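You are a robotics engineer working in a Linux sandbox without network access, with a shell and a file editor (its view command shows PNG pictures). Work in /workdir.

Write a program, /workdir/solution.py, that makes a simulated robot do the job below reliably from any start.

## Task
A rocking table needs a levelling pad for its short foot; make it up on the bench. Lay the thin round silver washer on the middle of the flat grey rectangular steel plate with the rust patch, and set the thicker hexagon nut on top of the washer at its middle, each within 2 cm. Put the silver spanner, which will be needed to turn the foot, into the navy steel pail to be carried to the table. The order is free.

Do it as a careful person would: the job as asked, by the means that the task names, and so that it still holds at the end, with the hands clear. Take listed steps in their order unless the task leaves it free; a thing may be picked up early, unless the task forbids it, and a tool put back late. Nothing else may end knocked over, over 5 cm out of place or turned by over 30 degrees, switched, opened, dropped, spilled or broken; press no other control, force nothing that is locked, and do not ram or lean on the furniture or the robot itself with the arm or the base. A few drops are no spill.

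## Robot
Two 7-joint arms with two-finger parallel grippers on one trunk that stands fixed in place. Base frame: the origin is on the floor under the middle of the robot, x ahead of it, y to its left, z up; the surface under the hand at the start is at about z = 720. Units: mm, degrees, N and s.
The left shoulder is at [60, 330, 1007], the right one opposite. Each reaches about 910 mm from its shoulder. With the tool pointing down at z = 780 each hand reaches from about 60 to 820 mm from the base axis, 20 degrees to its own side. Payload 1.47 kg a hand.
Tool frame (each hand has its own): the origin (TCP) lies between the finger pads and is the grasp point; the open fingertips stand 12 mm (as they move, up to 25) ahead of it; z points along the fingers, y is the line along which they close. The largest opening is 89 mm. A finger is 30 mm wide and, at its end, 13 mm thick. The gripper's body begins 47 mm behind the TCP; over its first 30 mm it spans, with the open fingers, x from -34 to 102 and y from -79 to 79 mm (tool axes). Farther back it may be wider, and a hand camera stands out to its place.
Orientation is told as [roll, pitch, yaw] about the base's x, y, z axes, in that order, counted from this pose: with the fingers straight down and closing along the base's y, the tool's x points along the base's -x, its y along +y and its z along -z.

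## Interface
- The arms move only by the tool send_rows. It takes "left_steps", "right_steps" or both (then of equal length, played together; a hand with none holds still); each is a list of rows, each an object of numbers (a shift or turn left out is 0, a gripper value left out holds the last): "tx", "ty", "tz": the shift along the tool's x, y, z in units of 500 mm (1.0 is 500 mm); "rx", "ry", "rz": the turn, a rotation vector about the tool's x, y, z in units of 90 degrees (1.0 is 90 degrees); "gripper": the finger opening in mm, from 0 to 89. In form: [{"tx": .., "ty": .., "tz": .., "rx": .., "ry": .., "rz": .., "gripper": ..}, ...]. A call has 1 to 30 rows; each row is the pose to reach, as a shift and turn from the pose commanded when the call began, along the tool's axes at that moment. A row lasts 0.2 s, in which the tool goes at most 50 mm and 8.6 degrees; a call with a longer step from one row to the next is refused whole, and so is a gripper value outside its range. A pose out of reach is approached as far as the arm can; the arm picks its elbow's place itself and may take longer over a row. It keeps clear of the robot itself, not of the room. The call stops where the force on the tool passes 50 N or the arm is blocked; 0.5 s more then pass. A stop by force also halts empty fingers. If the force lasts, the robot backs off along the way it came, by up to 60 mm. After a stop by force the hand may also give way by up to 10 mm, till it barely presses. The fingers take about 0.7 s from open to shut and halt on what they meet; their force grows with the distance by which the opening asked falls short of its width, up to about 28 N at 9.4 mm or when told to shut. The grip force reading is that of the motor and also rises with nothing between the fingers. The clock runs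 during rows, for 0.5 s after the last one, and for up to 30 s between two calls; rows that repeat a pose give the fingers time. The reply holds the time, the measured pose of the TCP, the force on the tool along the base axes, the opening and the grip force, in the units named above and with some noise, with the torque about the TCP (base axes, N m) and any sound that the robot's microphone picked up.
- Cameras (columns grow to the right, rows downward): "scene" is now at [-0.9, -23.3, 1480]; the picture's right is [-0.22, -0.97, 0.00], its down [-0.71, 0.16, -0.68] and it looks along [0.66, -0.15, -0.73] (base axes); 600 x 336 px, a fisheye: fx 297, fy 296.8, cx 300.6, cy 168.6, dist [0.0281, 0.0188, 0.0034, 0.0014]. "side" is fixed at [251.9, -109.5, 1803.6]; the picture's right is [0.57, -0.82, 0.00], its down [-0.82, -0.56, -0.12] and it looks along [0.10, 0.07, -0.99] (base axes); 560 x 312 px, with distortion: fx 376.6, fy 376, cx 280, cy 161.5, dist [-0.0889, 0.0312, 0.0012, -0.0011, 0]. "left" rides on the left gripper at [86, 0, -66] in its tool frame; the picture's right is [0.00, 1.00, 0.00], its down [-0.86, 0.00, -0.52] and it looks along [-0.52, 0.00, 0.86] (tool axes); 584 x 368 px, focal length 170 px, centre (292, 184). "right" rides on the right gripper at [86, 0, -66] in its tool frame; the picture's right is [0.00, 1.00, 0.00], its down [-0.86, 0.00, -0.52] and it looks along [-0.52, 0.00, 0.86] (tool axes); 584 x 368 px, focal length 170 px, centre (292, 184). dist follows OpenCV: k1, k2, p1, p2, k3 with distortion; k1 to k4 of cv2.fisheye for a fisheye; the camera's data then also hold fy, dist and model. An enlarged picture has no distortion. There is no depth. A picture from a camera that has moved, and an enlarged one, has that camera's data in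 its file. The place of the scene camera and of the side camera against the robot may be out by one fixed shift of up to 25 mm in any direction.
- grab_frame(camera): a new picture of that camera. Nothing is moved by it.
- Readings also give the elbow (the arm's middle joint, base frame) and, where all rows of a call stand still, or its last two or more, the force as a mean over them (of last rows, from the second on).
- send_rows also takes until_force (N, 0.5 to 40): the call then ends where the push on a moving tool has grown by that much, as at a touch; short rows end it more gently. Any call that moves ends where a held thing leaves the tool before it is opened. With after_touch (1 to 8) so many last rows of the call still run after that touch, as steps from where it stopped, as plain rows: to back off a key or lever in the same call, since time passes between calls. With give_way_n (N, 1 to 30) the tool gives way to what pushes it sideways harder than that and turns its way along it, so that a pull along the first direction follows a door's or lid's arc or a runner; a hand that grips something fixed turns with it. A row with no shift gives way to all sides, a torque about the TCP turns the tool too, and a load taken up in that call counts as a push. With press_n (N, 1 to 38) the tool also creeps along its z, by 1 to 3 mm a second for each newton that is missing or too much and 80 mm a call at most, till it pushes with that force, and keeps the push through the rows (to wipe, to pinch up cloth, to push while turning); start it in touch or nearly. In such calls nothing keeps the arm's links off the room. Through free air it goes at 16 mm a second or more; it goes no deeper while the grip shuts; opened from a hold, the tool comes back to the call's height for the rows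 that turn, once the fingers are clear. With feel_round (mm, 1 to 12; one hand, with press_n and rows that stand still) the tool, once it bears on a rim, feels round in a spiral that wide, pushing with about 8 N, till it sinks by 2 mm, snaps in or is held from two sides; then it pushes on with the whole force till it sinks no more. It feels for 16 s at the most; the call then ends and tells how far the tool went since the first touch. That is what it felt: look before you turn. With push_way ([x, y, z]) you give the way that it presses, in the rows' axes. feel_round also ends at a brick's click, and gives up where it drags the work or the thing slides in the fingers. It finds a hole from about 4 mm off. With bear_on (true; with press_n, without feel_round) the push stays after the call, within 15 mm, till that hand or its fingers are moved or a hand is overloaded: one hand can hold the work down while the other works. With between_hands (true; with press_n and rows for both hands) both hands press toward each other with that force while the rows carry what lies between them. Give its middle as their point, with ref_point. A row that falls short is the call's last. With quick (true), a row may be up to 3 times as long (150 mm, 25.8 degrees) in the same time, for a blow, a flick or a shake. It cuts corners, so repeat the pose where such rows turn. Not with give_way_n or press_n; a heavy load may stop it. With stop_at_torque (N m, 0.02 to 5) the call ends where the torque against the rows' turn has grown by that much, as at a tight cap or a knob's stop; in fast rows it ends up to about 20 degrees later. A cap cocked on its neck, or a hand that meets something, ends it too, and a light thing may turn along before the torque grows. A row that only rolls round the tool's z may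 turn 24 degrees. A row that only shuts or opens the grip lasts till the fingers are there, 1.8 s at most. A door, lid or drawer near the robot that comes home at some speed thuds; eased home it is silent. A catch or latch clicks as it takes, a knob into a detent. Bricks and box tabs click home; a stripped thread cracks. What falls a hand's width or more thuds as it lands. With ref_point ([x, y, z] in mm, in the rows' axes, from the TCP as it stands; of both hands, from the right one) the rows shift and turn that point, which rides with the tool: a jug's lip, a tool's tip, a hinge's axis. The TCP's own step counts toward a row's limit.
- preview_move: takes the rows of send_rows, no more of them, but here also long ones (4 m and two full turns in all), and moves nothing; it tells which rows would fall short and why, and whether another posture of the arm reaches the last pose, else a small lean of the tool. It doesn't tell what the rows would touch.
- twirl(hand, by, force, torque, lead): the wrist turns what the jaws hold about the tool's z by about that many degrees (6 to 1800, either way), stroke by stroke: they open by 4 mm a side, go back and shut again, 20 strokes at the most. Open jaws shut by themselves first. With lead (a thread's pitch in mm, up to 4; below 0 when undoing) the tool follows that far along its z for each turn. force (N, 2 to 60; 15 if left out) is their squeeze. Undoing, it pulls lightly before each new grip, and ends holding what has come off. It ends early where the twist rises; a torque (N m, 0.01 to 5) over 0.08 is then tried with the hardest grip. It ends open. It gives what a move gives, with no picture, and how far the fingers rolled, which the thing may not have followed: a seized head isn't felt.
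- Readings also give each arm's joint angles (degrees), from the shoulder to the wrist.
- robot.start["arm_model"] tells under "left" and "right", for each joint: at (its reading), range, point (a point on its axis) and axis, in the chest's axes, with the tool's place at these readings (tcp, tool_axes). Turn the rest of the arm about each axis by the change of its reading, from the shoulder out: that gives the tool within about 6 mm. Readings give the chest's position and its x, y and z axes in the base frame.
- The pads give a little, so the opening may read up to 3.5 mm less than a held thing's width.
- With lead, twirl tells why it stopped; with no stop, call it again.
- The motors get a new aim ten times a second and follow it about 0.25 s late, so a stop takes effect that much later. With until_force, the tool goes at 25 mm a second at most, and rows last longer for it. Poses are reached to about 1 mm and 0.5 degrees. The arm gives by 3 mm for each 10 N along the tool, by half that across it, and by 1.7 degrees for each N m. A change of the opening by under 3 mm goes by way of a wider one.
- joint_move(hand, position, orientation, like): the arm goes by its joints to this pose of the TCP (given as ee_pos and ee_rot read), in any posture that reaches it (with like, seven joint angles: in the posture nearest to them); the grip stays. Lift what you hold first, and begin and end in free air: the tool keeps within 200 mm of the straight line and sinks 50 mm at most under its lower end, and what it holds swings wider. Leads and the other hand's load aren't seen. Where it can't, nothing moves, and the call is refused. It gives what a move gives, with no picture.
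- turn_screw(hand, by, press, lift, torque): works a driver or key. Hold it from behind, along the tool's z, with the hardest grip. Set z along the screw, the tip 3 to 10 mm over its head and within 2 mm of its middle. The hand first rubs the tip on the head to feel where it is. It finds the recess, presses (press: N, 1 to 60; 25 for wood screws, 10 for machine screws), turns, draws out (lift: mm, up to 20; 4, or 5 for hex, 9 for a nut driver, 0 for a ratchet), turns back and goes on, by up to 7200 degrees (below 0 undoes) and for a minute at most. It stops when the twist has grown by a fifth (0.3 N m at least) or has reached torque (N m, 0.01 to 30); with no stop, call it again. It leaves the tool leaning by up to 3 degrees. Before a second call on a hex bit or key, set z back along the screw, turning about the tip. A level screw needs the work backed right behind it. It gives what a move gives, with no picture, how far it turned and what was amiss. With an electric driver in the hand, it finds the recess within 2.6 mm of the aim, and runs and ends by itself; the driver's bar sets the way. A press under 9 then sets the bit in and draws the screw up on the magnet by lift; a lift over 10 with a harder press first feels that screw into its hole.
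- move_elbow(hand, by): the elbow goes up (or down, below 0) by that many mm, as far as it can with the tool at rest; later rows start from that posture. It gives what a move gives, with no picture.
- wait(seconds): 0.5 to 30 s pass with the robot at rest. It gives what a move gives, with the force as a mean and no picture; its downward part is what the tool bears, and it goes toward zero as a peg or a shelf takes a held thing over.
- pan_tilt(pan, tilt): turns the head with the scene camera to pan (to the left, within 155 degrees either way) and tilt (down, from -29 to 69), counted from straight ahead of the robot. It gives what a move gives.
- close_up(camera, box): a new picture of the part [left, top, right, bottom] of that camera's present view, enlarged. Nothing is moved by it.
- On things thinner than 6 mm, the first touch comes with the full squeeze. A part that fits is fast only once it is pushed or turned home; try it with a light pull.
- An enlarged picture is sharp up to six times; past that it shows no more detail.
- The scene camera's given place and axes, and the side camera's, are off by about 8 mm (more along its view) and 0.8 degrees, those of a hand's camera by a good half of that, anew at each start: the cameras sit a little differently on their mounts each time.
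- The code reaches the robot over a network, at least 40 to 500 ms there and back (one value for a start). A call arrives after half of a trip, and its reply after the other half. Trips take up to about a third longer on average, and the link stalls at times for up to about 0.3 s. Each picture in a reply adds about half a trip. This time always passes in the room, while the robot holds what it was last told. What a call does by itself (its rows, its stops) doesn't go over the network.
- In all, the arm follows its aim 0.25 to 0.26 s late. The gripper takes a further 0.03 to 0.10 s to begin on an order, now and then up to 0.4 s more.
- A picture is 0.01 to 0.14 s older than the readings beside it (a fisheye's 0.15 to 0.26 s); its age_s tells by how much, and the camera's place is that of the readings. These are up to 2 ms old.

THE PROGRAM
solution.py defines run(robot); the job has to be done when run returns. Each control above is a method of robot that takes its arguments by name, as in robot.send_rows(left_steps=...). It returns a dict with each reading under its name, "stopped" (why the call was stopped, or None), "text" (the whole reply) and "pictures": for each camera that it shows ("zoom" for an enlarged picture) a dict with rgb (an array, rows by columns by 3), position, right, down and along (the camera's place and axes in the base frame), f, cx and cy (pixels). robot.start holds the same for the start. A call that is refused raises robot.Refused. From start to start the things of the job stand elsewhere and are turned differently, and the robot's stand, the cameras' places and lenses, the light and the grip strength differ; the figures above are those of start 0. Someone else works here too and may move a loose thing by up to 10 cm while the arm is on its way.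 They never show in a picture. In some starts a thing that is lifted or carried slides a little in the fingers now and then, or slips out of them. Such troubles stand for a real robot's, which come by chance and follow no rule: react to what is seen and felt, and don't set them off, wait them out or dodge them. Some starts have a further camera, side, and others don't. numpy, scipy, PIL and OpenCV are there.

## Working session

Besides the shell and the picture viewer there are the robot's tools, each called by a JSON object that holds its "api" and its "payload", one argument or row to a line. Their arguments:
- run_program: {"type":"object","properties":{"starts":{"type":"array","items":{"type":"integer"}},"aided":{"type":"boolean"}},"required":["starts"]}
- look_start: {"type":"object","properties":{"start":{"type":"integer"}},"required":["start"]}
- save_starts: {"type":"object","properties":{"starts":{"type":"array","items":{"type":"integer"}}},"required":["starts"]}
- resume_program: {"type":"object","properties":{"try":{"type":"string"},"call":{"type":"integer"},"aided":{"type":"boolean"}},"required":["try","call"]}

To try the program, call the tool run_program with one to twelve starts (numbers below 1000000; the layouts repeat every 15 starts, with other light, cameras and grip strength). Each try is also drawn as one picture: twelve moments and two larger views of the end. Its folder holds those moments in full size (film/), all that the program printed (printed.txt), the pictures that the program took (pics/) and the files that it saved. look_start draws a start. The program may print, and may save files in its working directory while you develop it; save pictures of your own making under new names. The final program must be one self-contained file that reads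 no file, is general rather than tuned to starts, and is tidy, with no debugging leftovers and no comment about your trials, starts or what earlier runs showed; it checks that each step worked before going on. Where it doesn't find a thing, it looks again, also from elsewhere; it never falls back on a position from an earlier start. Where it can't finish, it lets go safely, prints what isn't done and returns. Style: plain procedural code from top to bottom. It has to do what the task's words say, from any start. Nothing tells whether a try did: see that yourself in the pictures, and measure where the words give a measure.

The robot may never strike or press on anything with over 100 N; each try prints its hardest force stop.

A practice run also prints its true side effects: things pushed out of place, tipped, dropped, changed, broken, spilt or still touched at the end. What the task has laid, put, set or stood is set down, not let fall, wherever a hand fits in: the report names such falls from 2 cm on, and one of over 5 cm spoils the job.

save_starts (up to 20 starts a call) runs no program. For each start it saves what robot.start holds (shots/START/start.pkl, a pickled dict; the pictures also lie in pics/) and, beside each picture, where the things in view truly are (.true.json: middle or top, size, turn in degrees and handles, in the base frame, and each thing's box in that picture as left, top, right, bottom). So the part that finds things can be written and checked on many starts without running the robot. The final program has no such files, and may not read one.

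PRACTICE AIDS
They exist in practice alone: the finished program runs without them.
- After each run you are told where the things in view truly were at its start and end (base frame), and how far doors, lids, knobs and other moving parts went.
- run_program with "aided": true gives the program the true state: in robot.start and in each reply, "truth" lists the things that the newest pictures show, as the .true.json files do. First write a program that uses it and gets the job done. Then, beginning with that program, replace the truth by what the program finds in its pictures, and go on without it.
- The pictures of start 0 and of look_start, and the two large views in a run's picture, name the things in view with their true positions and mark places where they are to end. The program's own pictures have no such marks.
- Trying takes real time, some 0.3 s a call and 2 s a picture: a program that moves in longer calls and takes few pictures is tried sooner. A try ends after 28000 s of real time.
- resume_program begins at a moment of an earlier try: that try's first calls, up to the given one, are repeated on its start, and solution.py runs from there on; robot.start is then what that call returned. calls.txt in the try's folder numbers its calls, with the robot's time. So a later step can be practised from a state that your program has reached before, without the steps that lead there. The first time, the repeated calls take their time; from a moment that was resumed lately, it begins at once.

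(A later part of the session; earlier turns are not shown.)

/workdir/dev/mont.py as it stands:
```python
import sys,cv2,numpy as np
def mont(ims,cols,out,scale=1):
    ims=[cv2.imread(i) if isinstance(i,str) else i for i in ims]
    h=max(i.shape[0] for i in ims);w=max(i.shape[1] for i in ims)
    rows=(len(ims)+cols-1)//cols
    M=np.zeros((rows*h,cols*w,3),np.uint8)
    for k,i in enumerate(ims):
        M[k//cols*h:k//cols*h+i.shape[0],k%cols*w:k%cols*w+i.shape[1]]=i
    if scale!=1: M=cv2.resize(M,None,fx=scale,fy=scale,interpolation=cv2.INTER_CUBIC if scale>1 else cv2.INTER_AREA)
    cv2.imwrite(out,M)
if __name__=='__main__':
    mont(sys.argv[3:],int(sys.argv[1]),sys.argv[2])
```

```bash
cd /workdir && wc -l solution.py && sed -n 1,360p solution.py
```

```text
795 solution.py
"""Put the spanner into the pail, and stack washer and nut on the middle of the plate.

Units are mm, degrees and N in the base frame. The fingers always point straight
down; a hand's heading is the direction of its tool x axis, where its camera sits.
A step that does not work raises RuntimeError and is tried again from a fresh look.
"""
import cv2
import numpy as np
from scipy.optimize import least_squares
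from scipy.spatial.transform import Rotation

BENCH = 720.0
TRAVEL = 935.0          # fingers and load clear the pail's rim at this height
HOVER = 50.0            # a small part is looked at and carried this far above its floor
SIDE = {"left": 1, "right": -1}
SHOULDER = {"left": np.array([60.0, 330.0]), "right": np.array([60.0, -330.0])}
REACH = (215.0, 690.0)  # distance from the shoulder at which a hand works on the bench
WORK_AREA = np.array([[130.0, -650.0], [850.0, 650.0]])
PLATE_THICKNESS, WASHER_THICKNESS, PAIL_FLOOR = 5.0, 2.5, 4.0

# Ground plans, as a rectangle's half length and half width and a rounding about it.
PLAN = {"washer": (0, 0, 12), "nut": (0, 0, 9.5), "plate": (49, 24, 11),
        "spanner": (73, 0, 15), "pail": (0, 0, 100)}

# The hand's body, knuckles and camera seen from above, in the tool frame.
HAND_PLAN = np.array([(x, y) for x in (-36, 0, 36) for y in (-50, -25, 0, 25, 50)]
                     + [(x, y) for x in (75, 110) for y in (-16, 16)] + [(0, -67), (0, 67)])

# opening: on the approach; closing: the openings asked for, one after the other;
# held: widths that mean a good grip; press: how far the tool goes on from the touch;
# ahead: where the thing's middle may lie along the tool's x, the best place first.
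# The thin washer springs out of a hard grip. The spanner is held off its middle,
# so that the camera too fits into the pail.
GRIP = {
    "washer": dict(opening=36, closing=(32, 28, 24, 20), held=(21.8, 26), press=1.0,
                   ahead=(0, 4, -4, 7, -7)),
    "nut": dict(opening=29, closing=(24, 20, 16, 12, 7), held=(13.5, 20), press=-2.0,
                ahead=(0, 4, -4, 8, -8)),
    "spanner": dict(opening=28, closing=(22, 18, 14, 10, 6, 0), held=(9, 19), press=0.5,
                    ahead=(32,)),
}


# ---------------------------------------------------------------- plane geometry

def require(condition, complaint):
    if not condition:
        raise RuntimeError(complaint)


def wrap(angle):
    return (angle + 180) % 360 - 180


def turn(angle):
    c, s = np.cos(np.radians(angle)), np.sin(np.radians(angle))
    return np.array([[c, -s], [s, c]])


def unit(angle):
    return turn(angle)[:, 0]


def distance(a, b):
    return float(np.linalg.norm(np.subtract(a, b)))


def arc(x, y, radius, first=0, last=360, corners=73):
    angles = np.radians(np.linspace(first, last, corners))
    return np.column_stack([x + radius * np.cos(angles), y + radius * np.sin(angles)])


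def outline(spacing, *lines):
    """Rows of x, y and line direction, evenly spaced along the given polylines."""
    rows = []
    for line in map(np.array, lines):
        way = np.r_[0, np.cumsum(np.linalg.norm(np.diff(line, axis=0), axis=1))]
        marks = np.linspace(0, way[-1], int(way[-1] / spacing) + 2)
        points = np.column_stack([np.interp(marks, way, column) for column in line.T])
        dx, dy = np.diff(points, axis=0).T
        rows.append(np.column_stack([(points[1:] + points[:-1]) / 2,
                                     np.degrees(np.arctan2(dy, dx))]))
    return np.vstack(rows)


# ---------------------------------------------------------------- what things look like

WASHER_RIM = outline(0.6, arc(0, 0, 12))
WASHER_HOLE = outline(0.6, arc(0, 0, 6.5))
NUT_HEXAGON = outline(0.6, arc(0, 0, 9.35, corners=7))
NUT_HOLE = outline(0.6, arc(0, 0, 4.3))
PLATE_EDGE = outline(1.2, np.vstack([arc(49, 24, 11, 0, 90), arc(-49, 24, 11, 90, 180),
                                     arc(-49, -24, 11, 180, 270), arc(49, -24, 11, 270, 360),
                                     [(60, 24)]]), arc(48, 0, 4.3), arc(-48, 0, 4.3))
SPANNER_SHAFT = outline(1.2, [(-66, -6), (0, -6.2), (40, -8), (62, -11)],
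                        [(-66, 6), (-30, 5), (40, 5.4), (60, 7.5)])
SPANNER_ENDS = outline(1.2, [(62, -11), (66, -13.3), (72, -14.8), (78, -13.8), (83, -10.5),
                             (86.5, -4.5), (72.5, -7.2), (68.5, -3), (67.5, 1), (69, 5.8),
                             (82.5, 9.8), (79, 13.2), (73, 14.5), (67, 13), (60, 7.5)],
                       arc(-77.3, 0.5, 10.3, 35, 325), arc(-77.3, 0.5, 7))
PAIL_RIM = outline(1.4, arc(0, 0, 92.1), arc(0, 0, 99.6))

# parts: outlines that must all show; top: their height above the thing's floor;
# grain: mm a pixel for the rough search; sure and weak: the least score for a thing
# at a new place and for one at the place where it is expected.
SHAPE = {
    "washer": dict(parts=[WASHER_RIM, WASHER_HOLE], top=2.5, grain=0.7, angles=[0],
                   sure=0.62, weak=0.4),
    "nut": dict(parts=[NUT_HEXAGON, NUT_HOLE], top=7.5, grain=0.6, angles=range(0, 60, 15),
                sure=0.55, weak=0.3),
    "plate": dict(parts=[PLATE_EDGE], top=5, grain=1.6, angles=range(0, 180, 4),
                  sure=0.56, weak=0.42),
    "spanner": dict(parts=[SPANNER_SHAFT, SPANNER_ENDS], top=5, grain=1.6,
                    angles=range(0, 180, 3), sure=0.55, weak=0.3),
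    "pail": dict(parts=[PAIL_RIM], top=148, grain=1.8, angles=[0], sure=0.4, weak=0.3),
    "washer rim": dict(parts=[WASHER_RIM], top=2.5, grain=0.6, angles=[0], weak=0.45),
    "nut hole": dict(parts=[NUT_HOLE], top=7.5, grain=0.5, angles=[0], weak=0.6),
}


# ---------------------------------------------------------------- pictures

def corrected(picture, mount):
    """A picture with its camera's pose, put right by the mount's shift and turn."""
    frame = np.column_stack([picture["right"], picture["down"], picture["along"]])
    return dict(rgb=np.asarray(picture["rgb"]), f=picture["f"],
                middle=np.array([picture["cx"], picture["cy"]]),
                eye=picture["position"] + frame @ mount[:3],
                frame=frame @ Rotation.from_rotvec(mount[3:], degrees=True).as_matrix())


def to_pixel(view, xy, z):
    local = (np.insert(np.asarray(xy, float), 2, z, axis=-1) - view["eye"]) @ view["frame"]
    return view["middle"] + view["f"] * local[..., :2] / np.maximum(local[..., 2:], 1e-3)


def to_plane(view, pixels, z):
    rays = np.insert((pixels - view["middle"]) / view["f"], 2, 1, axis=-1) @ view["frame"].T
    return view["eye"][:2] + rays[..., :2] * (z - view["eye"][2]) / np.minimum(rays[..., 2:], -1e-3)


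def top_view(view, low, high, z, grain):
    """The level plane at height z as seen from above, in log shades, and what of it is in view."""
    grid = np.dstack(np.meshgrid(*[np.arange(a, b + grain, grain) for a, b in zip(low, high)]))
    pixels = (to_pixel(view, grid, z) - 0.5).astype(np.float32)
    seen = ((pixels >= 0) & (pixels <= np.array(view["rgb"].shape[1::-1]) - 1)).all(axis=2)
    rgb = cv2.remap(view["rgb"], pixels, None, cv2.INTER_LINEAR, borderMode=cv2.BORDER_REPLICATE)
    return np.log(rgb.astype(np.float32) + 12), seen


def edge_field(view, low, high, z, grain):
    """Edge directions as doubled angles, since bare metal may show brighter or darker."""
    shade, seen = top_view(view, low, high, z, grain)
    shade = cv2.GaussianBlur(shade, (0, 0), 1.0)
    gx = cv2.Sobel(shade, cv2.CV_32F, 1, 0, scale=1 / 8)
    gy = cv2.Sobel(shade, cv2.CV_32F, 0, 1, scale=1 / 8)
    weight = seen / ((gx * gx + gy * gy).mean(axis=2) + 0.002)
    return np.dstack([(gy * gy - gx * gx).mean(axis=2) * weight,
                      (-2 * gx * gy).mean(axis=2) * weight]).astype(np.float32)


def turned(part, angle):
    """An outline's points after a turn, and its directions as doubled angles."""
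    twice = np.radians(2 * (part[:, 2] + angle))
    return part[:, :2] @ turn(angle).T, np.column_stack([np.cos(twice), np.sin(twice)])


def extent(name):
    return max(np.hypot(part[:, 0], part[:, 1]).max() for part in SHAPE[name]["parts"])


def joint_score(scores):
    return (np.mean(scores, axis=0) + np.min(scores, axis=0)) / 2


def rough_matches(view, name, low, high, z):
    """The three likeliest places of a shape in an area, as score, place and angle."""
    shape = SHAPE[name]
    grain = shape["grain"]
    half = int(extent(name) / grain) + 2
    field = edge_field(view, low - half * grain, high + half * grain, z, grain)
    maps = []
    for angle in shape["angles"]:
        scores = []
        for part in shape["parts"]:
            points, ways = turned(part, angle)
            cols, rows = np.round(points / grain).astype(int).T + half
            stencil = np.zeros((2 * half + 1, 2 * half + 1, 2), np.float32)
            np.add.at(stencil, (rows, cols), ways / len(ways))
            scores.append(cv2.matchTemplate(field, stencil, cv2.TM_CCORR))
        maps.append(joint_score(scores))
    best, which = np.max(maps, axis=0), np.argmax(maps, axis=0)
    matches = []
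    for _ in range(3):
        _, score, _, (col, row) = cv2.minMaxLoc(best)
        matches.append((score, low + grain * np.array([col, row]), shape["angles"][which[row, col]]))
        cv2.circle(best, (col, row), half // 2, -1, -1)
    return matches


def fine_match(view, name, xy, angle, z):
    """Score, place and angle of the best fit near a rough match."""
    shape, size = SHAPE[name], extent(name)
    grain = 0.38 * shape["grain"]
    low = xy - size - 12
    field = edge_field(view, low, xy + size + 12, z, grain)
    shifts = np.mgrid[-2:3, -2:3].reshape(2, -1).T
    twists = np.arange(-2, 3) if len(shape["angles"]) > 1 else np.zeros(1)
    lies = [(1, 0), (-1, 0), (1, 180), (-1, 180)] if name == "spanner" else [(1, 0)]
    fits = []
    for face, about in lies:
        fit = (0, xy, angle + about)
        for step in grain * np.array([2.5, 1.5, 1.0, 0.5]):
            places, trials = fit[1] + step * shifts, []
            for trial in fit[2] + twists * np.degrees(step / size):
                scores = []
                for part in shape["parts"]:
                    points, ways = turned(part * [1, face, face], trial)
                    cells = ((places[:, None] + points - low) / grain).astype(np.float32)
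                    edges = cv2.remap(field, cells, None, cv2.INTER_LINEAR)
                    scores.append((edges * ways).sum(axis=2).mean(axis=1))
                score = joint_score(scores)
                trials.append((score.max(), places[score.argmax()], trial))
            fit = max(trials, key=lambda found: found[0])
        fits.append(fit)
    return max(fits, key=lambda found: found[0])


def best_match(view, name, xy, radius, z):
    rough = rough_matches(view, name, xy - radius, xy + radius, z)
    return max((fine_match(view, name, place, angle, z) for score, place, angle in rough
                if score >= min(rough[0][0], 0.8 * rough[0][0])), key=lambda found: found[0])


def texture_pairs(views, low, high, slack):
    """Pixels at which two views show the same patch of the bench top."""
    maps = []
    for view in views:
        shade, seen = top_view(view, low, high, BENCH, 1.0)
        grey = shade.mean(axis=2)
        detail = cv2.GaussianBlur(grey, (0, 0), 1) - cv2.GaussianBlur(grey, (0, 0), 6)
        maps.append((np.clip(detail, -0.12, 0.12), seen))
    (first, first_seen), (second, second_seen) = maps
    half, border, pairs = 20, 20 + slack, []
    for row in range(border, first.shape[0] - border, half):
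        for col in range(border, first.shape[1] - border, half):
            patch = np.s_[row - half:row + half + 1, col - half:col + half + 1]
            if not (first_seen[patch].all() and second_seen[patch].all()):
                continue
            window = second[row - border:row + border + 1, col - border:col + border + 1]
            score = cv2.matchTemplate(window, first[patch], cv2.TM_CCOEFF_NORMED)
            _, best, _, (x, y) = cv2.minMaxLoc(score)
            if best > 0.6 and 0 < x < 2 * slack and 0 < y < 2 * slack:
                before, after = score[[y, y - 1], [x - 1, x]], score[[y, y + 1], [x + 1, x]]
                peak = (before - after) / (2 * (before + after - 2 * best) - 1e-9) + [x, y] - slack
                pairs.append([(col, row), peak + (col, row)])
    places = low + np.reshape(pairs, (-1, 2, 2))
    return to_pixel(views[0], places[:, 0], BENCH), to_pixel(views[1], places[:, 1], BENCH)


def mount_misfit(mount, pictures, pairs):
    views = [corrected(picture, mount) for picture in pictures]
    gaps = [(to_plane(views[a], in_a, BENCH) - to_plane(views[b], in_b, BENCH)).ravel()
            for (a, b), (in_a, in_b) in pairs.items()]
    return np.concatenate(gaps + [mount / [10, 10, 10, 1, 1, 1]])


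def fit_mount(pictures, middle):
    """The camera's error that makes all views of the bench agree, and how many patches do."""
    mount = np.zeros(6)
    for slack in (40, 6):
        views = [corrected(picture, mount) for picture in pictures]
        pairs = {(a, b): texture_pairs([views[a], views[b]], middle - 180 - slack,
                                       middle + 180 + slack, slack)
                 for b in range(len(views)) for a in range(b)}
        for scale in (4, 1, 0.4):
            mount = least_squares(mount_misfit, mount, args=(pictures, pairs),
                                  loss="cauchy", f_scale=scale).x
    gaps = np.linalg.norm(mount_misfit(mount, pictures, pairs)[:-6].reshape(-1, 2), axis=1)
    return mount, int((gaps < 1).sum())


# ---------------------------------------------------------------- moving

def pose_in(reading, hand):
    turned_by = Rotation.from_euler("xyz", reading[hand + "_ee_rot"], degrees=True).as_matrix()
    return np.array(reading[hand + "_ee_pos"], float), turned_by @ np.diag([-1.0, 1.0, -1.0])


def stance(job, hand):
    """A hand's place on the ground plan, its height and its heading."""
    position, axes = pose_in(job["reading"], hand)
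    return position[:2], position[2], np.degrees(np.arctan2(axes[1, 0], axes[0, 0]))


def outward(hand, xy):
    dx, dy = xy - SHOULDER[hand]
    return np.degrees(np.arctan2(dy, dx))


def way_to(job, hand, xy, z, heading, step):
    """Poses along a straight line; the wrist turns the way that keeps off its end stop."""
    here, height, facing = stance(job, hand)
    xy = np.asarray(xy, float)
    first = np.array([*here, height, outward(hand, here) + wrap(facing - outward(hand, here))])
    last = np.array([*xy, z, first[3]])
    if heading is not None:
        last[3] = outward(hand, xy) + wrap(heading - outward(hand, xy))
    count = max(1, distance(first[:3], last[:3]) / step, abs(last[3] - first[3]) / 7.5)
    return np.linspace(first, last, int(np.ceil(count)) + 1)[1:]


def send(job, hand, rows, **options):
    job["reading"] = job["robot"].send_rows(**{hand + "_steps": rows}, **options)
    return not job["reading"]["stopped"]


def follow(job, hand, poses, opening=None, **options):
    """Go through the poses; False if the arm was stopped on the way."""
    for first in range(0, len(poses), 22):
        position, axes = pose_in(job["reading"], hand)
        rows = []
        for x, y, z, heading in poses[first:first + 22]:
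            c, s = unit(heading)
            wanted = np.array([[c, s, 0], [s, -c, 0], [0, 0, -1]])
            shift = axes.T @ ([x, y, z] - position) / 500
            twist = Rotation.from_matrix(axes.T @ wanted).as_rotvec(degrees=True) / 90
            rows.append(dict(zip(("tx", "ty", "tz", "rx", "ry", "rz"), map(float, [*shift, *twist]))))
            if opening is not None:
                rows[-1]["gripper"] = opening
        if not send(job, hand, rows, **options):
            return False
    return True


def move(job, hand, xy, z, heading=None, opening=None, step=35):
    done = follow(job, hand, way_to(job, hand, xy, z, heading, step), opening)
    require(done, f"the {hand} hand {job['reading']['stopped']}")
    here, height, _ = stance(job, hand)
    require(distance([*here, height], [*xy, z]) < 8, f"the {hand} hand fell short of its aim")


def rise(job, hand, z=TRAVEL):
    here, height, _ = stance(job, hand)
    if height < z - 5:
        move(job, hand, here, z, step=20)


def park(job, hand):
    spot = np.array([320.0, 380.0 * SIDE[hand]])
    if distance(stance(job, hand)[0], spot) > 10:
        rise(job, hand)
        move(job, hand, spot, 1020, outward(hand, spot))


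def fly(job, hand, xy, z, heading, opening=None):
    """Go to a pose at or above travel height, with the other hand out of the way."""
    park(job, "right" if hand == "left" else "left")
    rise(job, hand)
    move(job, hand, xy, z, heading, opening)
```

```bash
cd /workdir && sed -n 360,760p solution.py
```

```text
    move(job, hand, xy, z, heading, opening)


def feel_down(job, hand, xy, z, force=3.0):
    """Sink till a touch, slowly near the expected height z; gives how far above z it ended."""
    free = True
    if stance(job, hand)[1] > z + 13:
        free = follow(job, hand, way_to(job, hand, xy, z + 10, None, 8), until_force=force + 1)
    if free:
        follow(job, hand, way_to(job, hand, xy, z - 7, None, 1.8), until_force=force)
    return stance(job, hand)[1] - z


def tip_ahead(opening):
    """How far the fingertips stand ahead of the TCP; they swing on links 50 mm long."""
    return np.sqrt(50 ** 2 - (opening / 2 - 10.5) ** 2) - 24.6


def holds(job, hand, name):
    least, most = GRIP[name]["held"]
    return least < job["reading"][hand + "_width"] < most and job["reading"][hand + "_finger_force"] > 3


def let_go(job, hand):
    opening = min(89.0, job["reading"][hand + "_width"] + 11)
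    send(job, hand, [{"gripper": opening}] * 3)
    job["load"] = None
    here, height, _ = stance(job, hand)
    move(job, hand, here, height + 25, step=8)


# ---------------------------------------------------------------- room to work in

def gap(job, name, points):
    """Distance of points from a thing's ground plan, below zero inside it."""
    if name not in job["places"]:
        return np.full(np.shape(points)[:-1], np.inf)
    xy, angle = job["places"][name]
    beyond = np.abs((points - xy) @ turn(angle)) - PLAN[name][:2]
    return (np.linalg.norm(np.maximum(beyond, 0), axis=-1)
            + np.minimum(beyond.max(axis=-1), 0) - PLAN[name][2])


def pail_gap(job, xy, heading):
    return gap(job, "pail", xy + HAND_PLAN @ turn(heading).T).min()


def supports(job, name, xy):
    """What a thing at this place rests on, apart from the bench, with the thicknesses."""
    below = {"washer": {"plate": PLATE_THICKNESS}, "spanner": {"pail": PAIL_FLOOR},
             "nut": {"plate": PLATE_THICKNESS, "washer": WASHER_THICKNESS}}.get(name, {})
    return {other: thickness for other, thickness in below.items() if gap(job, other, xy) < 0}


def floor_under(job, name, xy):
    return BENCH + sum(supports(job, name, xy).values())


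def hand_for(*places):
    """The hand that best reaches all these places."""
    strain = {}
    for hand in SIDE:
        spans = [distance(xy, SHOULDER[hand]) for xy in places]
        strain[hand] = max(spans) + 20 * (max(0, REACH[0] - min(spans)) + max(0, max(spans) - REACH[1]))
    return min(strain, key=strain.get)


def pose_cost(job, hand, xy, heading):
    """How badly a low pose suits the wrist, the arm's reach and the pail's nearness."""
    twist = abs(wrap(heading - outward(hand, xy)))
    span = distance(xy, SHOULDER[hand])
    return (0.2 * twist + 30 * max(0, twist - 150) + 5 * max(0, REACH[0] - span, span - REACH[1])
            + 0.5 * max(0, 35 - pail_gap(job, xy, heading)) ** 2)


def plan_grip(job, hand, name):
    """TCP place and heading for gripping a thing, with the fingers clear of its neighbours."""
    xy, angle = job["places"][name]
    grip = GRIP[name]
    every = {"washer": 10, "nut": 60, "spanner": 180}[name]
    across = np.linspace(grip["held"][0] / 2, grip["opening"] / 2 + 8, 4)
    tips = np.array([(x, side * y) for x in (-15, -7, 0, 7, 15) for y in across for side in (1, -1)])
    neighbours = [other for other in PLAN if other != name and other not in supports(job, name, xy)]
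    plans = []
    for heading in angle + np.arange(0, 360, every):
        for ahead in grip["ahead"]:
            spot = xy - ahead * unit(heading)
            room = min(gap(job, other, spot + tips @ turn(heading).T).min() for other in neighbours)
            repeats = sum(other == name and distance(place, xy) < 8 and abs(wrap(2 * (tried - heading))) < 50
                          for other, place, tried in job["missed"])
            cost = (pose_cost(job, hand, spot, heading) + 40 * max(0, 3 - room)
                    + 3 * abs(ahead - grip["ahead"][0]) + 40 * repeats)
            plans.append((cost, spot, heading))
    return min(plans, key=lambda plan: plan[0])[1:]


def go_low(job, hand, xy, z, heading, opening=None):
    """Go to a pose near the bench: straight if the pail leaves room, else over its rim."""
    require(pail_gap(job, xy, heading) > 3, "the pail leaves no room for the hand")
    way = way_to(job, hand, xy, z, heading, 10)
    if any(pose[2] < TRAVEL - 10 and pail_gap(job, pose[:2], pose[3]) < 20 for pose in way):
        if distance(stance(job, hand)[0], xy) > 8 or abs(wrap(stance(job, hand)[2] - heading)) > 5:
            fly(job, hand, xy, TRAVEL, heading, opening)
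    move(job, hand, xy, z, heading, opening, step=25)


# ---------------------------------------------------------------- looking

def enlarged(job, hand, box):
    picture = job["robot"].close_up(camera=hand, box=[int(edge) for edge in box])["pictures"]["zoom"]
    return corrected(picture, job["mounts"][hand])


def view_of(job, hand, xy, z, radius):
    """An enlarged picture of a level disc, as far as the hand's camera sees it."""
    start = job["robot"].start
    view = corrected(start["pictures"][hand], job["mounts"][hand])
    (was, was_axes), (now, now_axes) = pose_in(start, hand), pose_in(job["reading"], hand)
    since = now_axes @ was_axes.T
    view.update(eye=now + since @ (view["eye"] - was), frame=since @ view["frame"])
    size = np.array(view["rgb"].shape[1::-1])
    pixels = np.clip(to_pixel(view, arc(*xy, radius), z), 0, size)
    half = size / 2 * np.clip((np.ptp(pixels, axis=0) / size).max(), 1 / 6, 1)
    middle = np.clip((pixels.min(axis=0) + pixels.max(axis=0)) / 2, half, size - half)
    return enlarged(job, hand, [*(middle - half), *(middle + half)])


def look(job, hand, name, xy, radius, floor, least="weak"):
    """Place and angle of a shape within a radius of xy, or None."""
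    z = floor + SHAPE[name]["top"]
    view = view_of(job, hand, xy, z, radius + extent(name) + 3)
    score, place, angle = best_match(view, name, xy, radius, z)
    if name == "plate" and not rusty(view, place, z):
        return None
    return (place, angle) if score >= SHAPE[name][least] else None


def rusty(view, xy, z):
    shade, _ = top_view(view, xy - 32, xy + 32, z, 1.0)
    redness = cv2.GaussianBlur(shade[..., 0] - shade[..., 2], (0, 0), 1.5)
    return np.percentile(redness, 95) - np.percentile(redness, 15) > 0.08


def track(job, hand, name, xy=None, least="weak"):
    """Look for a thing at about xy, or where it was last seen, and note its place."""
    xy = job["places"][name][0] if xy is None else xy
    found = look(job, hand, name, xy, 14, floor_under(job, name, xy), least)
    if found:
        job["places"][name] = found
    return found


def scan(job, hand, name, view, low, high):
    """Look closely at whatever resembles a thing in a wide view, till it is found."""
    z = BENCH + SHAPE[name]["top"]
    corners = to_plane(view, np.array([(0, 0), (0, 1), (1, 0), (1, 1)]) * view["rgb"].shape[1::-1], z)
    low = np.max([low, corners.min(axis=0), WORK_AREA[0]], axis=0)
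    high = np.min([high, corners.max(axis=0), WORK_AREA[1]], axis=0)
    if (high <= low).any():
        return False
    return any(score > 0.3 and track(job, hand, name, xy, "sure")
               for score, xy, _ in rough_matches(view, name, low, high, z))


def search(job, name, hand):
    """Search the bench for a thing, from one lookout after another."""
    other = "right" if hand == "left" else "left"
    boxes = [(0, 0, 584, 368)] + [(left, top, left + 222, top + 140)
                                  for top in (0, 95) for left in (181, 40, 322)]
    for x, y, heading in ((480, 130, 0), (340, 330, 180), (620, 250, 20), (330, 0, 0)):
        for searcher in (hand, other):
            fly(job, searcher, (x, y * SIDE[searcher]), 1050, heading * SIDE[searcher], 89)
            for box in boxes:
                if scan(job, searcher, name, enlarged(job, searcher, box), *WORK_AREA):
                    return
    raise RuntimeError(f"the {name} is nowhere to be seen")


def look_down(job, hand, name):
    """Bring a hand's camera over the place where a thing was last seen."""
    xy = job["places"][name][0]
    heading = outward(hand, xy)
    span = np.clip(distance(xy, SHOULDER[hand]) - 45, *REACH)
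    spot = SHOULDER[hand] + span * unit(heading)
    fly(job, hand, (max(spot[0], 230), spot[1]), 1010 if name == "pail" else TRAVEL, heading, 36)


def find(job, name, hand):
    """Get a thing's present place from above; it may have been moved since it was last seen."""
    for _ in range(3):
        if name not in job["places"]:
            search(job, name, hand)
        xy = job["places"][name][0]
        look_down(job, hand, name)
        if track(job, hand, name, least="weak" if supports(job, name, xy) else "sure"):
            return job["places"][name][0]
        view = view_of(job, hand, xy, BENCH + SHAPE[name]["top"], 125 + extent(name))
        if not scan(job, hand, name, view, xy - 125, xy + 125):
            del job["places"][name]
    raise RuntimeError(f"the {name} is not found again from above")


def calibrate(job, hand):
    """Measure how a hand's camera sits on its mount, from three views of the bench."""
    side = SIDE[hand]
    for middle in (np.array([400.0, 150.0 * side]), np.array([430.0, 280.0 * side])):
        pictures = []
        for (dx, dy), z, heading in (((0, 0), 1000, 180), ((-20, 70), 950, -100), ((0, -50), 960, -10)):
            fly(job, hand, middle + (dx, dy * side), z, heading * side, 89)
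            pictures.append(job["robot"].close_up(camera=hand, box=[117, 5, 467, 225])["pictures"]["zoom"])
        mount, agreeing = fit_mount(pictures, middle)
        if agreeing >= 60:
            job["mounts"][hand] = mount
            return
    print(f"The {hand} camera could not be checked; its given pose is used.")


# ---------------------------------------------------------------- handling

def reach_round(job, hand, name):
    """Stand the open fingers round a thing; False if it has moved meanwhile."""
    xy, angle = job["places"][name]
    opening = GRIP[name]["opening"]
    spot, heading = plan_grip(job, hand, name)
    z = floor_under(job, name, xy) + tip_ahead(opening)
    go_low(job, hand, spot, z + HOVER, heading, opening)
    seen = track(job, hand, name)
    if not seen or distance(seen[0], xy) > 4:
        return False
    if name != "spanner":
        spot = spot + seen[0] - xy
    above = feel_down(job, hand, spot, z)
    seen = track(job, hand, name)
    if not seen or distance(seen[0], xy) > 5:
        return False
    job["missed"].append((name, xy, heading))
    require(above < 8, f"the fingers met something beside the {name}")
    return True


def pick(job, hand, name):
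    """Grip a thing and lift it a little; job["load"] then tells how it is held."""
    for _ in range(4):
        xy = find(job, name, hand)
        if reach_round(job, hand, name):
            break
    else:
        raise RuntimeError(f"the {name} does not stay in view")
    grip, floor = GRIP[name], floor_under(job, name, xy)
    press = grip["press"] - supports(job, name, xy).get("washer", 0)
    openings = [grip["opening"]] * 2 + list(grip["closing"]) + [grip["closing"][-1]] * 3
    send(job, hand, [{"tz": press / 500, "gripper": opening} for opening in openings])
    here, height, heading = stance(job, hand)
    job["load"] = dict(name=name, hand=hand, origin=(here, height, heading), hang=height - floor,
                       ahead=(job["places"][name][0] - here) @ unit(heading))
    require(holds(job, hand, name), f"the fingers did not get hold of the {name}")
    move(job, hand, here, height + HOVER, step=12)
    require(holds(job, hand, name), f"the {name} slipped out on lifting")
    job["missed"].pop()


def measure_load(job):
    """How far ahead of the TCP the held thing's middle is now; it may have slid."""
    load = job["load"]
    require(holds(job, load["hand"], load["name"]), f"the {load['name']} slipped out")
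    here, height, heading = stance(job, load["hand"])
    seen = look(job, load["hand"], load["name"], here + load["ahead"] * unit(heading), 14,
                height - load["hang"])
    if seen and abs((seen[0] - here) @ unit(heading + 90)) < 5:
        load["ahead"] = (seen[0] - here) @ unit(heading)
    return load["ahead"]


def stack(job, name, base):
    """Set the washer on the plate, or the nut on the washer."""
    hand = hand_for(job["places"][name][0], job["places"][base][0])
    pick(job, hand, name)
    floor = BENCH + PLATE_THICKNESS + (WASHER_THICKNESS if name == "nut" else 0)
    z = floor + job["load"]["hang"]
    for _ in range(4):
        xy, facing = job["places"][base][0], stance(job, hand)[2]
        heading = min(facing + np.arange(0, 360, 10),
                      key=lambda way: pose_cost(job, hand, xy - 10 * unit(way), way)
                      + 0.3 * abs(wrap(way - facing)))
        go_low(job, hand, xy - 15 * unit(heading), z + HOVER - 5, heading)
        ahead = measure_load(job)
        if not track(job, hand, base):
            view = view_of(job, hand, xy, floor, 125 + extent(base))
            require(scan(job, hand, base, view, xy - 125, xy + 125), f"the {base} has gone")
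        if distance(job["places"][base][0], xy) < 6:
            break
    else:
        raise RuntimeError(f"the {base} does not stay in place")
    xy = job["places"][base][0]
    spot = xy - ahead * unit(heading)
    move(job, hand, spot, z + 12, heading, step=15)
    above = feel_down(job, hand, spot, z, force=2.5)
    require(holds(job, hand, name), f"the {name} slipped out")
    require(above < 7, f"something is in the way on the {base}")
    job["places"][name] = (xy, 0.0)
    let_go(job, hand)


def stow_spanner(job):
    """Lay the spanner flat on the pail's floor, with the hand inside the pail."""
    hand = hand_for(job["places"]["spanner"][0], job["places"]["pail"][0])
    pick(job, hand, "spanner")
    z = BENCH + PAIL_FLOOR + job["load"]["hang"]
    for _ in range(4):
        xy = job["places"]["pail"][0]
        heading = outward(hand, xy)
        fly(job, hand, xy - job["load"]["ahead"] * unit(heading), TRAVEL, heading)
        ahead = measure_load(job)
        require(23 < ahead < 41, "the spanner has slid too far for the hand to fit into the pail")
        if not track(job, hand, "pail"):
            view = view_of(job, hand, xy, BENCH + SHAPE["pail"]["top"], 250)
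            require(scan(job, hand, "pail", view, xy - 125, xy + 125), "the pail has gone")
        if distance(job["places"]["pail"][0], xy) > 6:
            continue
        xy = job["places"]["pail"][0]
        spot = xy - ahead * unit(heading)
        move(job, hand, spot, TRAVEL - 15, heading)
        above = feel_down(job, hand, spot, z)
        if 4 < above < 35 and holds(job, hand, "spanner"):
            above = feel_down(job, hand, spot, z, force=7)
        require(holds(job, hand, "spanner"), "the spanner slipped out")
        if above < 12:
            job["places"]["spanner"] = (xy, heading)
            let_go(job, hand)
            return
    raise RuntimeError("the spanner does not go down into the pail")


def recover(job):
    """After a failed step: set down what is still held where it came from, and get clear."""
    load = job["load"]
    if load:
        hand, name = load["hand"], load["name"]
        xy, z, heading = load["origin"]
        here, _, facing = stance(job, hand)
        if not holds(job, hand, name):
            job["places"][name] = (here + load["ahead"] * unit(facing), facing)
        else:
            fly(job, hand, xy, TRAVEL, heading)
            move(job, hand, xy, z + HOVER, heading, step=20)
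            feel_down(job, hand, xy, z)
        let_go(job, hand)
    for hand in SIDE:
        rise(job, hand)


# ---------------------------------------------------------------- checking

def spanner_is_stowed(job):
    hand = hand_for(job["places"]["pail"][0])
    pail = find(job, "pail", hand)
    inside = look(job, hand, "spanner", pail, 30, BENCH + PAIL_FLOOR)
    if inside:
        job["places"]["spanner"] = inside
    return bool(inside)


def part_to_move(job):
    """The part of the pad that is not yet in its place, or None."""
    hand = hand_for(job["places"]["plate"][0])
    middle = find(job, "plate", hand)
    top = BENCH + PLATE_THICKNESS
    nut = look(job, hand, "nut hole", middle, 22, top + WASHER_THICKNESS)
    washer = look(job, hand, "washer rim" if nut else "washer", middle, 16, top)
    for name, seen in (("washer", washer), ("nut", nut)):
        if seen:
            job["places"][name] = seen
    if not washer or distance(washer[0], middle) > (15 if nut else 7):
        return "washer"
    if not nut or distance(nut[0], washer[0]) > 4.5:
        return "nut"
    print(f"The washer is {distance(washer[0], middle):.0f} mm off the plate's middle, "
          f"the nut {distance(nut[0], washer[0]):.0f} mm off the washer's.")
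    return None


# ---------------------------------------------------------------- the job

def locate(job, names, hand):
    for name in names:
        if name not in job["places"]:
            search(job, name, hand)


def work_on_spanner(job):
    """True if the spanner is seen in the pail; else one try to put it there."""
    locate(job, ["pail"], "right")
    if spanner_is_stowed(job):
        return True
    locate(job, ["spanner"], "right")
    stow_spanner(job)
    return False


def work_on_pad(job):
    """True if the pad is seen to be made up; else one try with the next part."""
```

```bash
cd /workdir && sed -n 760,800p solution.py; cat dev/u.py; ls runs | tail -20
```

```text
    """True if the pad is seen to be made up; else one try with the next part."""
    locate(job, ["plate"], "left")
    part = part_to_move(job)
    if part is None:
        return True
    locate(job, ["washer", "nut"], "left")
    stack(job, part, "plate" if part == "washer" else "washer")
    return False


def attempt(job, step, *arguments):
    """Run a step; if it fails, say why and bring the hands back to a safe state."""
    try:
        return step(job, *arguments)
    except (RuntimeError, job["robot"].Refused) as trouble:
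        print(f"At {job['reading']['time']:.0f} s: {trouble}")
    for _ in range(3):
        try:
            recover(job)
            break
        except (RuntimeError, job["robot"].Refused) as trouble:
            print(f"While getting clear: {trouble}")
    return False


def run(robot):
    job = dict(robot=robot, reading=robot.start, places={}, load=None, missed=[],
               mounts={hand: np.zeros(6) for hand in SIDE})
    attempt(job, calibrate, "left")
    attempt(job, calibrate, "right")
    stowed = any(attempt(job, work_on_spanner) for _ in range(8))
    stacked = any(attempt(job, work_on_pad) for _ in range(12))
    for hand in SIDE:
        attempt(job, park, hand)
    print("The spanner is in the pail." if stowed else "Not done: the spanner is not in the pail.")
    print("The pad is made up." if stacked else "Not done: washer and nut are not stacked on the plate.")
import json,cv2,numpy as np,sys
sys.path.insert(0,'/workdir/dev')
from mont import mont
def load(p):
    p=p[:-4] if p.endswith('.png') else p
    d=json.load(open(p+'.json'))
    d={k:(np.array(v) if isinstance(v,list) else v) for k,v in d.items()}
    d['rgb']=cv2.imread(p+'.png')[:,:,::-1].copy()
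    return d
def proj(pic,P):
    d=np.asarray(P,float)-pic['position']
    z=d@pic['along']
    return np.stack([pic['cx']+pic['f']*(d@pic['right'])/z,pic['cy']+pic['f']*(d@pic['down'])/z],-1)
def plane(pic,c,a,b,ha,hb,res):
    i=np.arange(-ha,ha+1e-6,res);j=np.arange(-hb,hb+1e-6,res)
    P=np.array(c,float)+i[None,:,None]*np.array(a,float)+j[:,None,None]*np.array(b,float)
    uv=proj(pic,P).astype(np.float32)-0.5
    return cv2.remap(pic['rgb'],uv[...,0],uv[...,1],cv2.INTER_LINEAR)
def grid(im,ha,hb,res,step=20):
    im=im[:,:,::-1].copy()
    o=im.copy()
    for t in np.arange(-(ha//step)*step,ha+1,step):
        x=int(round((t+ha)/res));cv2.line(o,(x,0),(x,im.shape[0]),(0,255,255),1);cv2.putText(im,str(int(t)),(x+1,10),0,0.33,(0,255,0))
    for t in np.arange(-(hb//step)*step,hb+1,step):
        x=int(round((t+hb)/res));cv2.line(o,(0,x),(im.shape[1],x),(0,255,255),1);cv2.putText(im,str(int(t)),(0,x-1),0,0.33,(0,255,0))
    return cv2.addWeighted(im,.75,o,.25,0)
def gam(im,g=0.5): return (255*(im/255.)**g).astype(np.uint8)
import glob,os
def runpics(d):
    L=json.load(open(d+'/log.json'))
    F=[f for f in sorted(glob.glob(d+'/pics/*.png')) if not os.path.basename(f).startswith('000_')]
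    assert len(L)==len(F),(d,len(L),len(F))
    for l,f in zip(L,F): l['file']=f
    return L
def label(im,t):
    im=im.copy();cv2.putText(im,t,(3,14),0,0.5,(0,255,255),1);return im
def dataset(pat=('runs/005_*','runs/00[78]_*')):
    M=json.load(open('/workdir/dev/mounts.json'));out=[]
    for d in sorted(sum([glob.glob(p) for p in pat],[])):
        for l in runpics(d):
            l['run']=d;l['mount']=np.array(M[d+l['hand']]);out.append(l)
    return out
def objview(v,t,z,ha,hb,res):
    import vis
    a=np.radians(t['yaw']);c=np.array([*t['centre'][:2],z])
    i=np.arange(-ha,ha+1e-6,res);j=np.arange(-hb,hb+1e-6,res)
    P=c+i[None,:,None]*np.array([np.cos(a),np.sin(a),0])+j[:,None,None]*np.array([-np.sin(a),np.cos(a),0])
    uv=(vis.to_pixel(v,P)-.5).astype(np.float32)
    return cv2.remap(v['rgb'],uv,None,cv2.INTER_LINEAR)
004_start0
005_start0
006_start0
007_start1
007_start2
007_start3
007_start4
007_start5
007_start6
007_start7
008_start10
008_start11
008_start12
008_start13
008_start14
008_start8
008_start9
009_start1
009_start14
009_start9
```

{"api": "run_program", "payload": {
  "starts": [0,1,2]
}}

```text
start 0: the program ran to its end; ended at 173 s after 104 calls; force stops 0; side effects: none; picture: runs/010_start0/film.png
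truly, at the start (base frame, mm): washer middle [351.0, 204.0, 721.0], turned 10.0 degrees; steel hanger plate middle [388.0, 15.0, 722.0], turned -35.0 degrees; nut middle [278.0, 15.0, 724.0], turned 176.0 degrees; spanner middle [302.0, -127.0, 724.0], turned 8.0 degrees; navy steel pail middle [620.0, -181.0, 795.0], turned -7.0 degrees
truly, at the end (base frame, mm): washer middle [387.0, 14.0, 726.0], turned 10.0 degrees; steel hanger plate middle [388.0, 15.0, 722.0], turned -35.0 degrees; nut middle [387.0, 13.0, 732.0], turned 176.0 degrees; spanner middle [621.0, -179.0, 728.0], turned 16.0 degrees; navy steel pail middle [620.0, -181.0, 795.0], turned -7.0 degrees
The washer is 1 mm off the plate's middle, the nut 1 mm off the washer's.
The spanner is in the pail.
The pad is made up.

start 1: the program ran to its end; ended at 227 s after 144 calls; force stops 0; side effects: none; picture: runs/010_start1/film.png
truly, at the start (base frame, mm): washer middle [399.0, 180.0, 721.0], turned -7.0 degrees; steel hanger plate middle [475.0, 127.0, 722.0], turned -118.0 degrees; nut middle [339.0, -17.0, 724.0], turned 22.0 degrees; spanner middle [385.0, -204.0, 724.0], turned -79.0 degrees; navy steel pail middle [659.0, -185.0, 795.0], turned -72.0 degrees
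truly, at the end (base frame, mm): washer middle [479.0, 133.0, 726.0], turned 44.0 degrees; steel hanger plate middle [480.0, 132.0, 722.0], turned -118.0 degrees; nut middle [480.0, 131.0, 732.0], turned 22.0 degrees; spanner middle [660.0, -186.0, 728.0], turned -166.0 degrees; navy steel pail middle [659.0, -185.0, 795.0], turned -72.0 degrees
At 157 s: the left hand stopped in row 4 (left hand): the held thing left the tool; the commanded pose is now the measured one
The washer is 2 mm off the plate's middle, the nut 3 mm off the washer's.
The spanner is in the pail.
The pad is made up.

start 2: the program ran to its end; ended at 554 s after 314 calls; force stops 0; side effects: none; picture: runs/010_start2/film.png
truly, at the start (base frame, mm): washer middle [401.0, 227.0, 721.0], turned 73.0 degrees; steel hanger plate middle [479.0, 123.0, 722.0], turned 176.0 degrees; nut middle [368.0, 63.0, 724.0], turned 15.0 degrees; spanner middle [328.0, -261.0, 724.0], turned -11.0 degrees; navy steel pail middle [433.0, -81.0, 795.0], turned -165.0 degrees; chrome heat shield middle [625.0, 235.0, 728.0], turned -76.0 degrees
truly, at the end (base frame, mm): washer middle [476.0, 123.0, 726.0], turned 85.0 degrees; steel hanger plate middle [479.0, 123.0, 722.0], turned 176.0 degrees; nut middle [474.0, 124.0, 732.0], turned 15.0 degrees; spanner middle [438.0, -77.0, 728.0], turned 35.0 degrees; navy steel pail middle [435.0, -80.0, 795.0], turned -166.0 degrees; chrome heat shield middle [625.0, 235.0, 728.0], turned -76.0 degrees
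At 128 s: the spanner does not stay in view
At 188 s: the spanner does not stay in view
At 249 s: the spanner does not stay in view
At 309 s: the spanner does not stay in view
At 355 s: the spanner has slid too far for the hand to fit into the pail
At 501 s: the washer slipped out
The washer is 2 mm off the plate's middle, the nut 2 mm off the washer's.
The spanner is in the pail.
The pad is made up.
```

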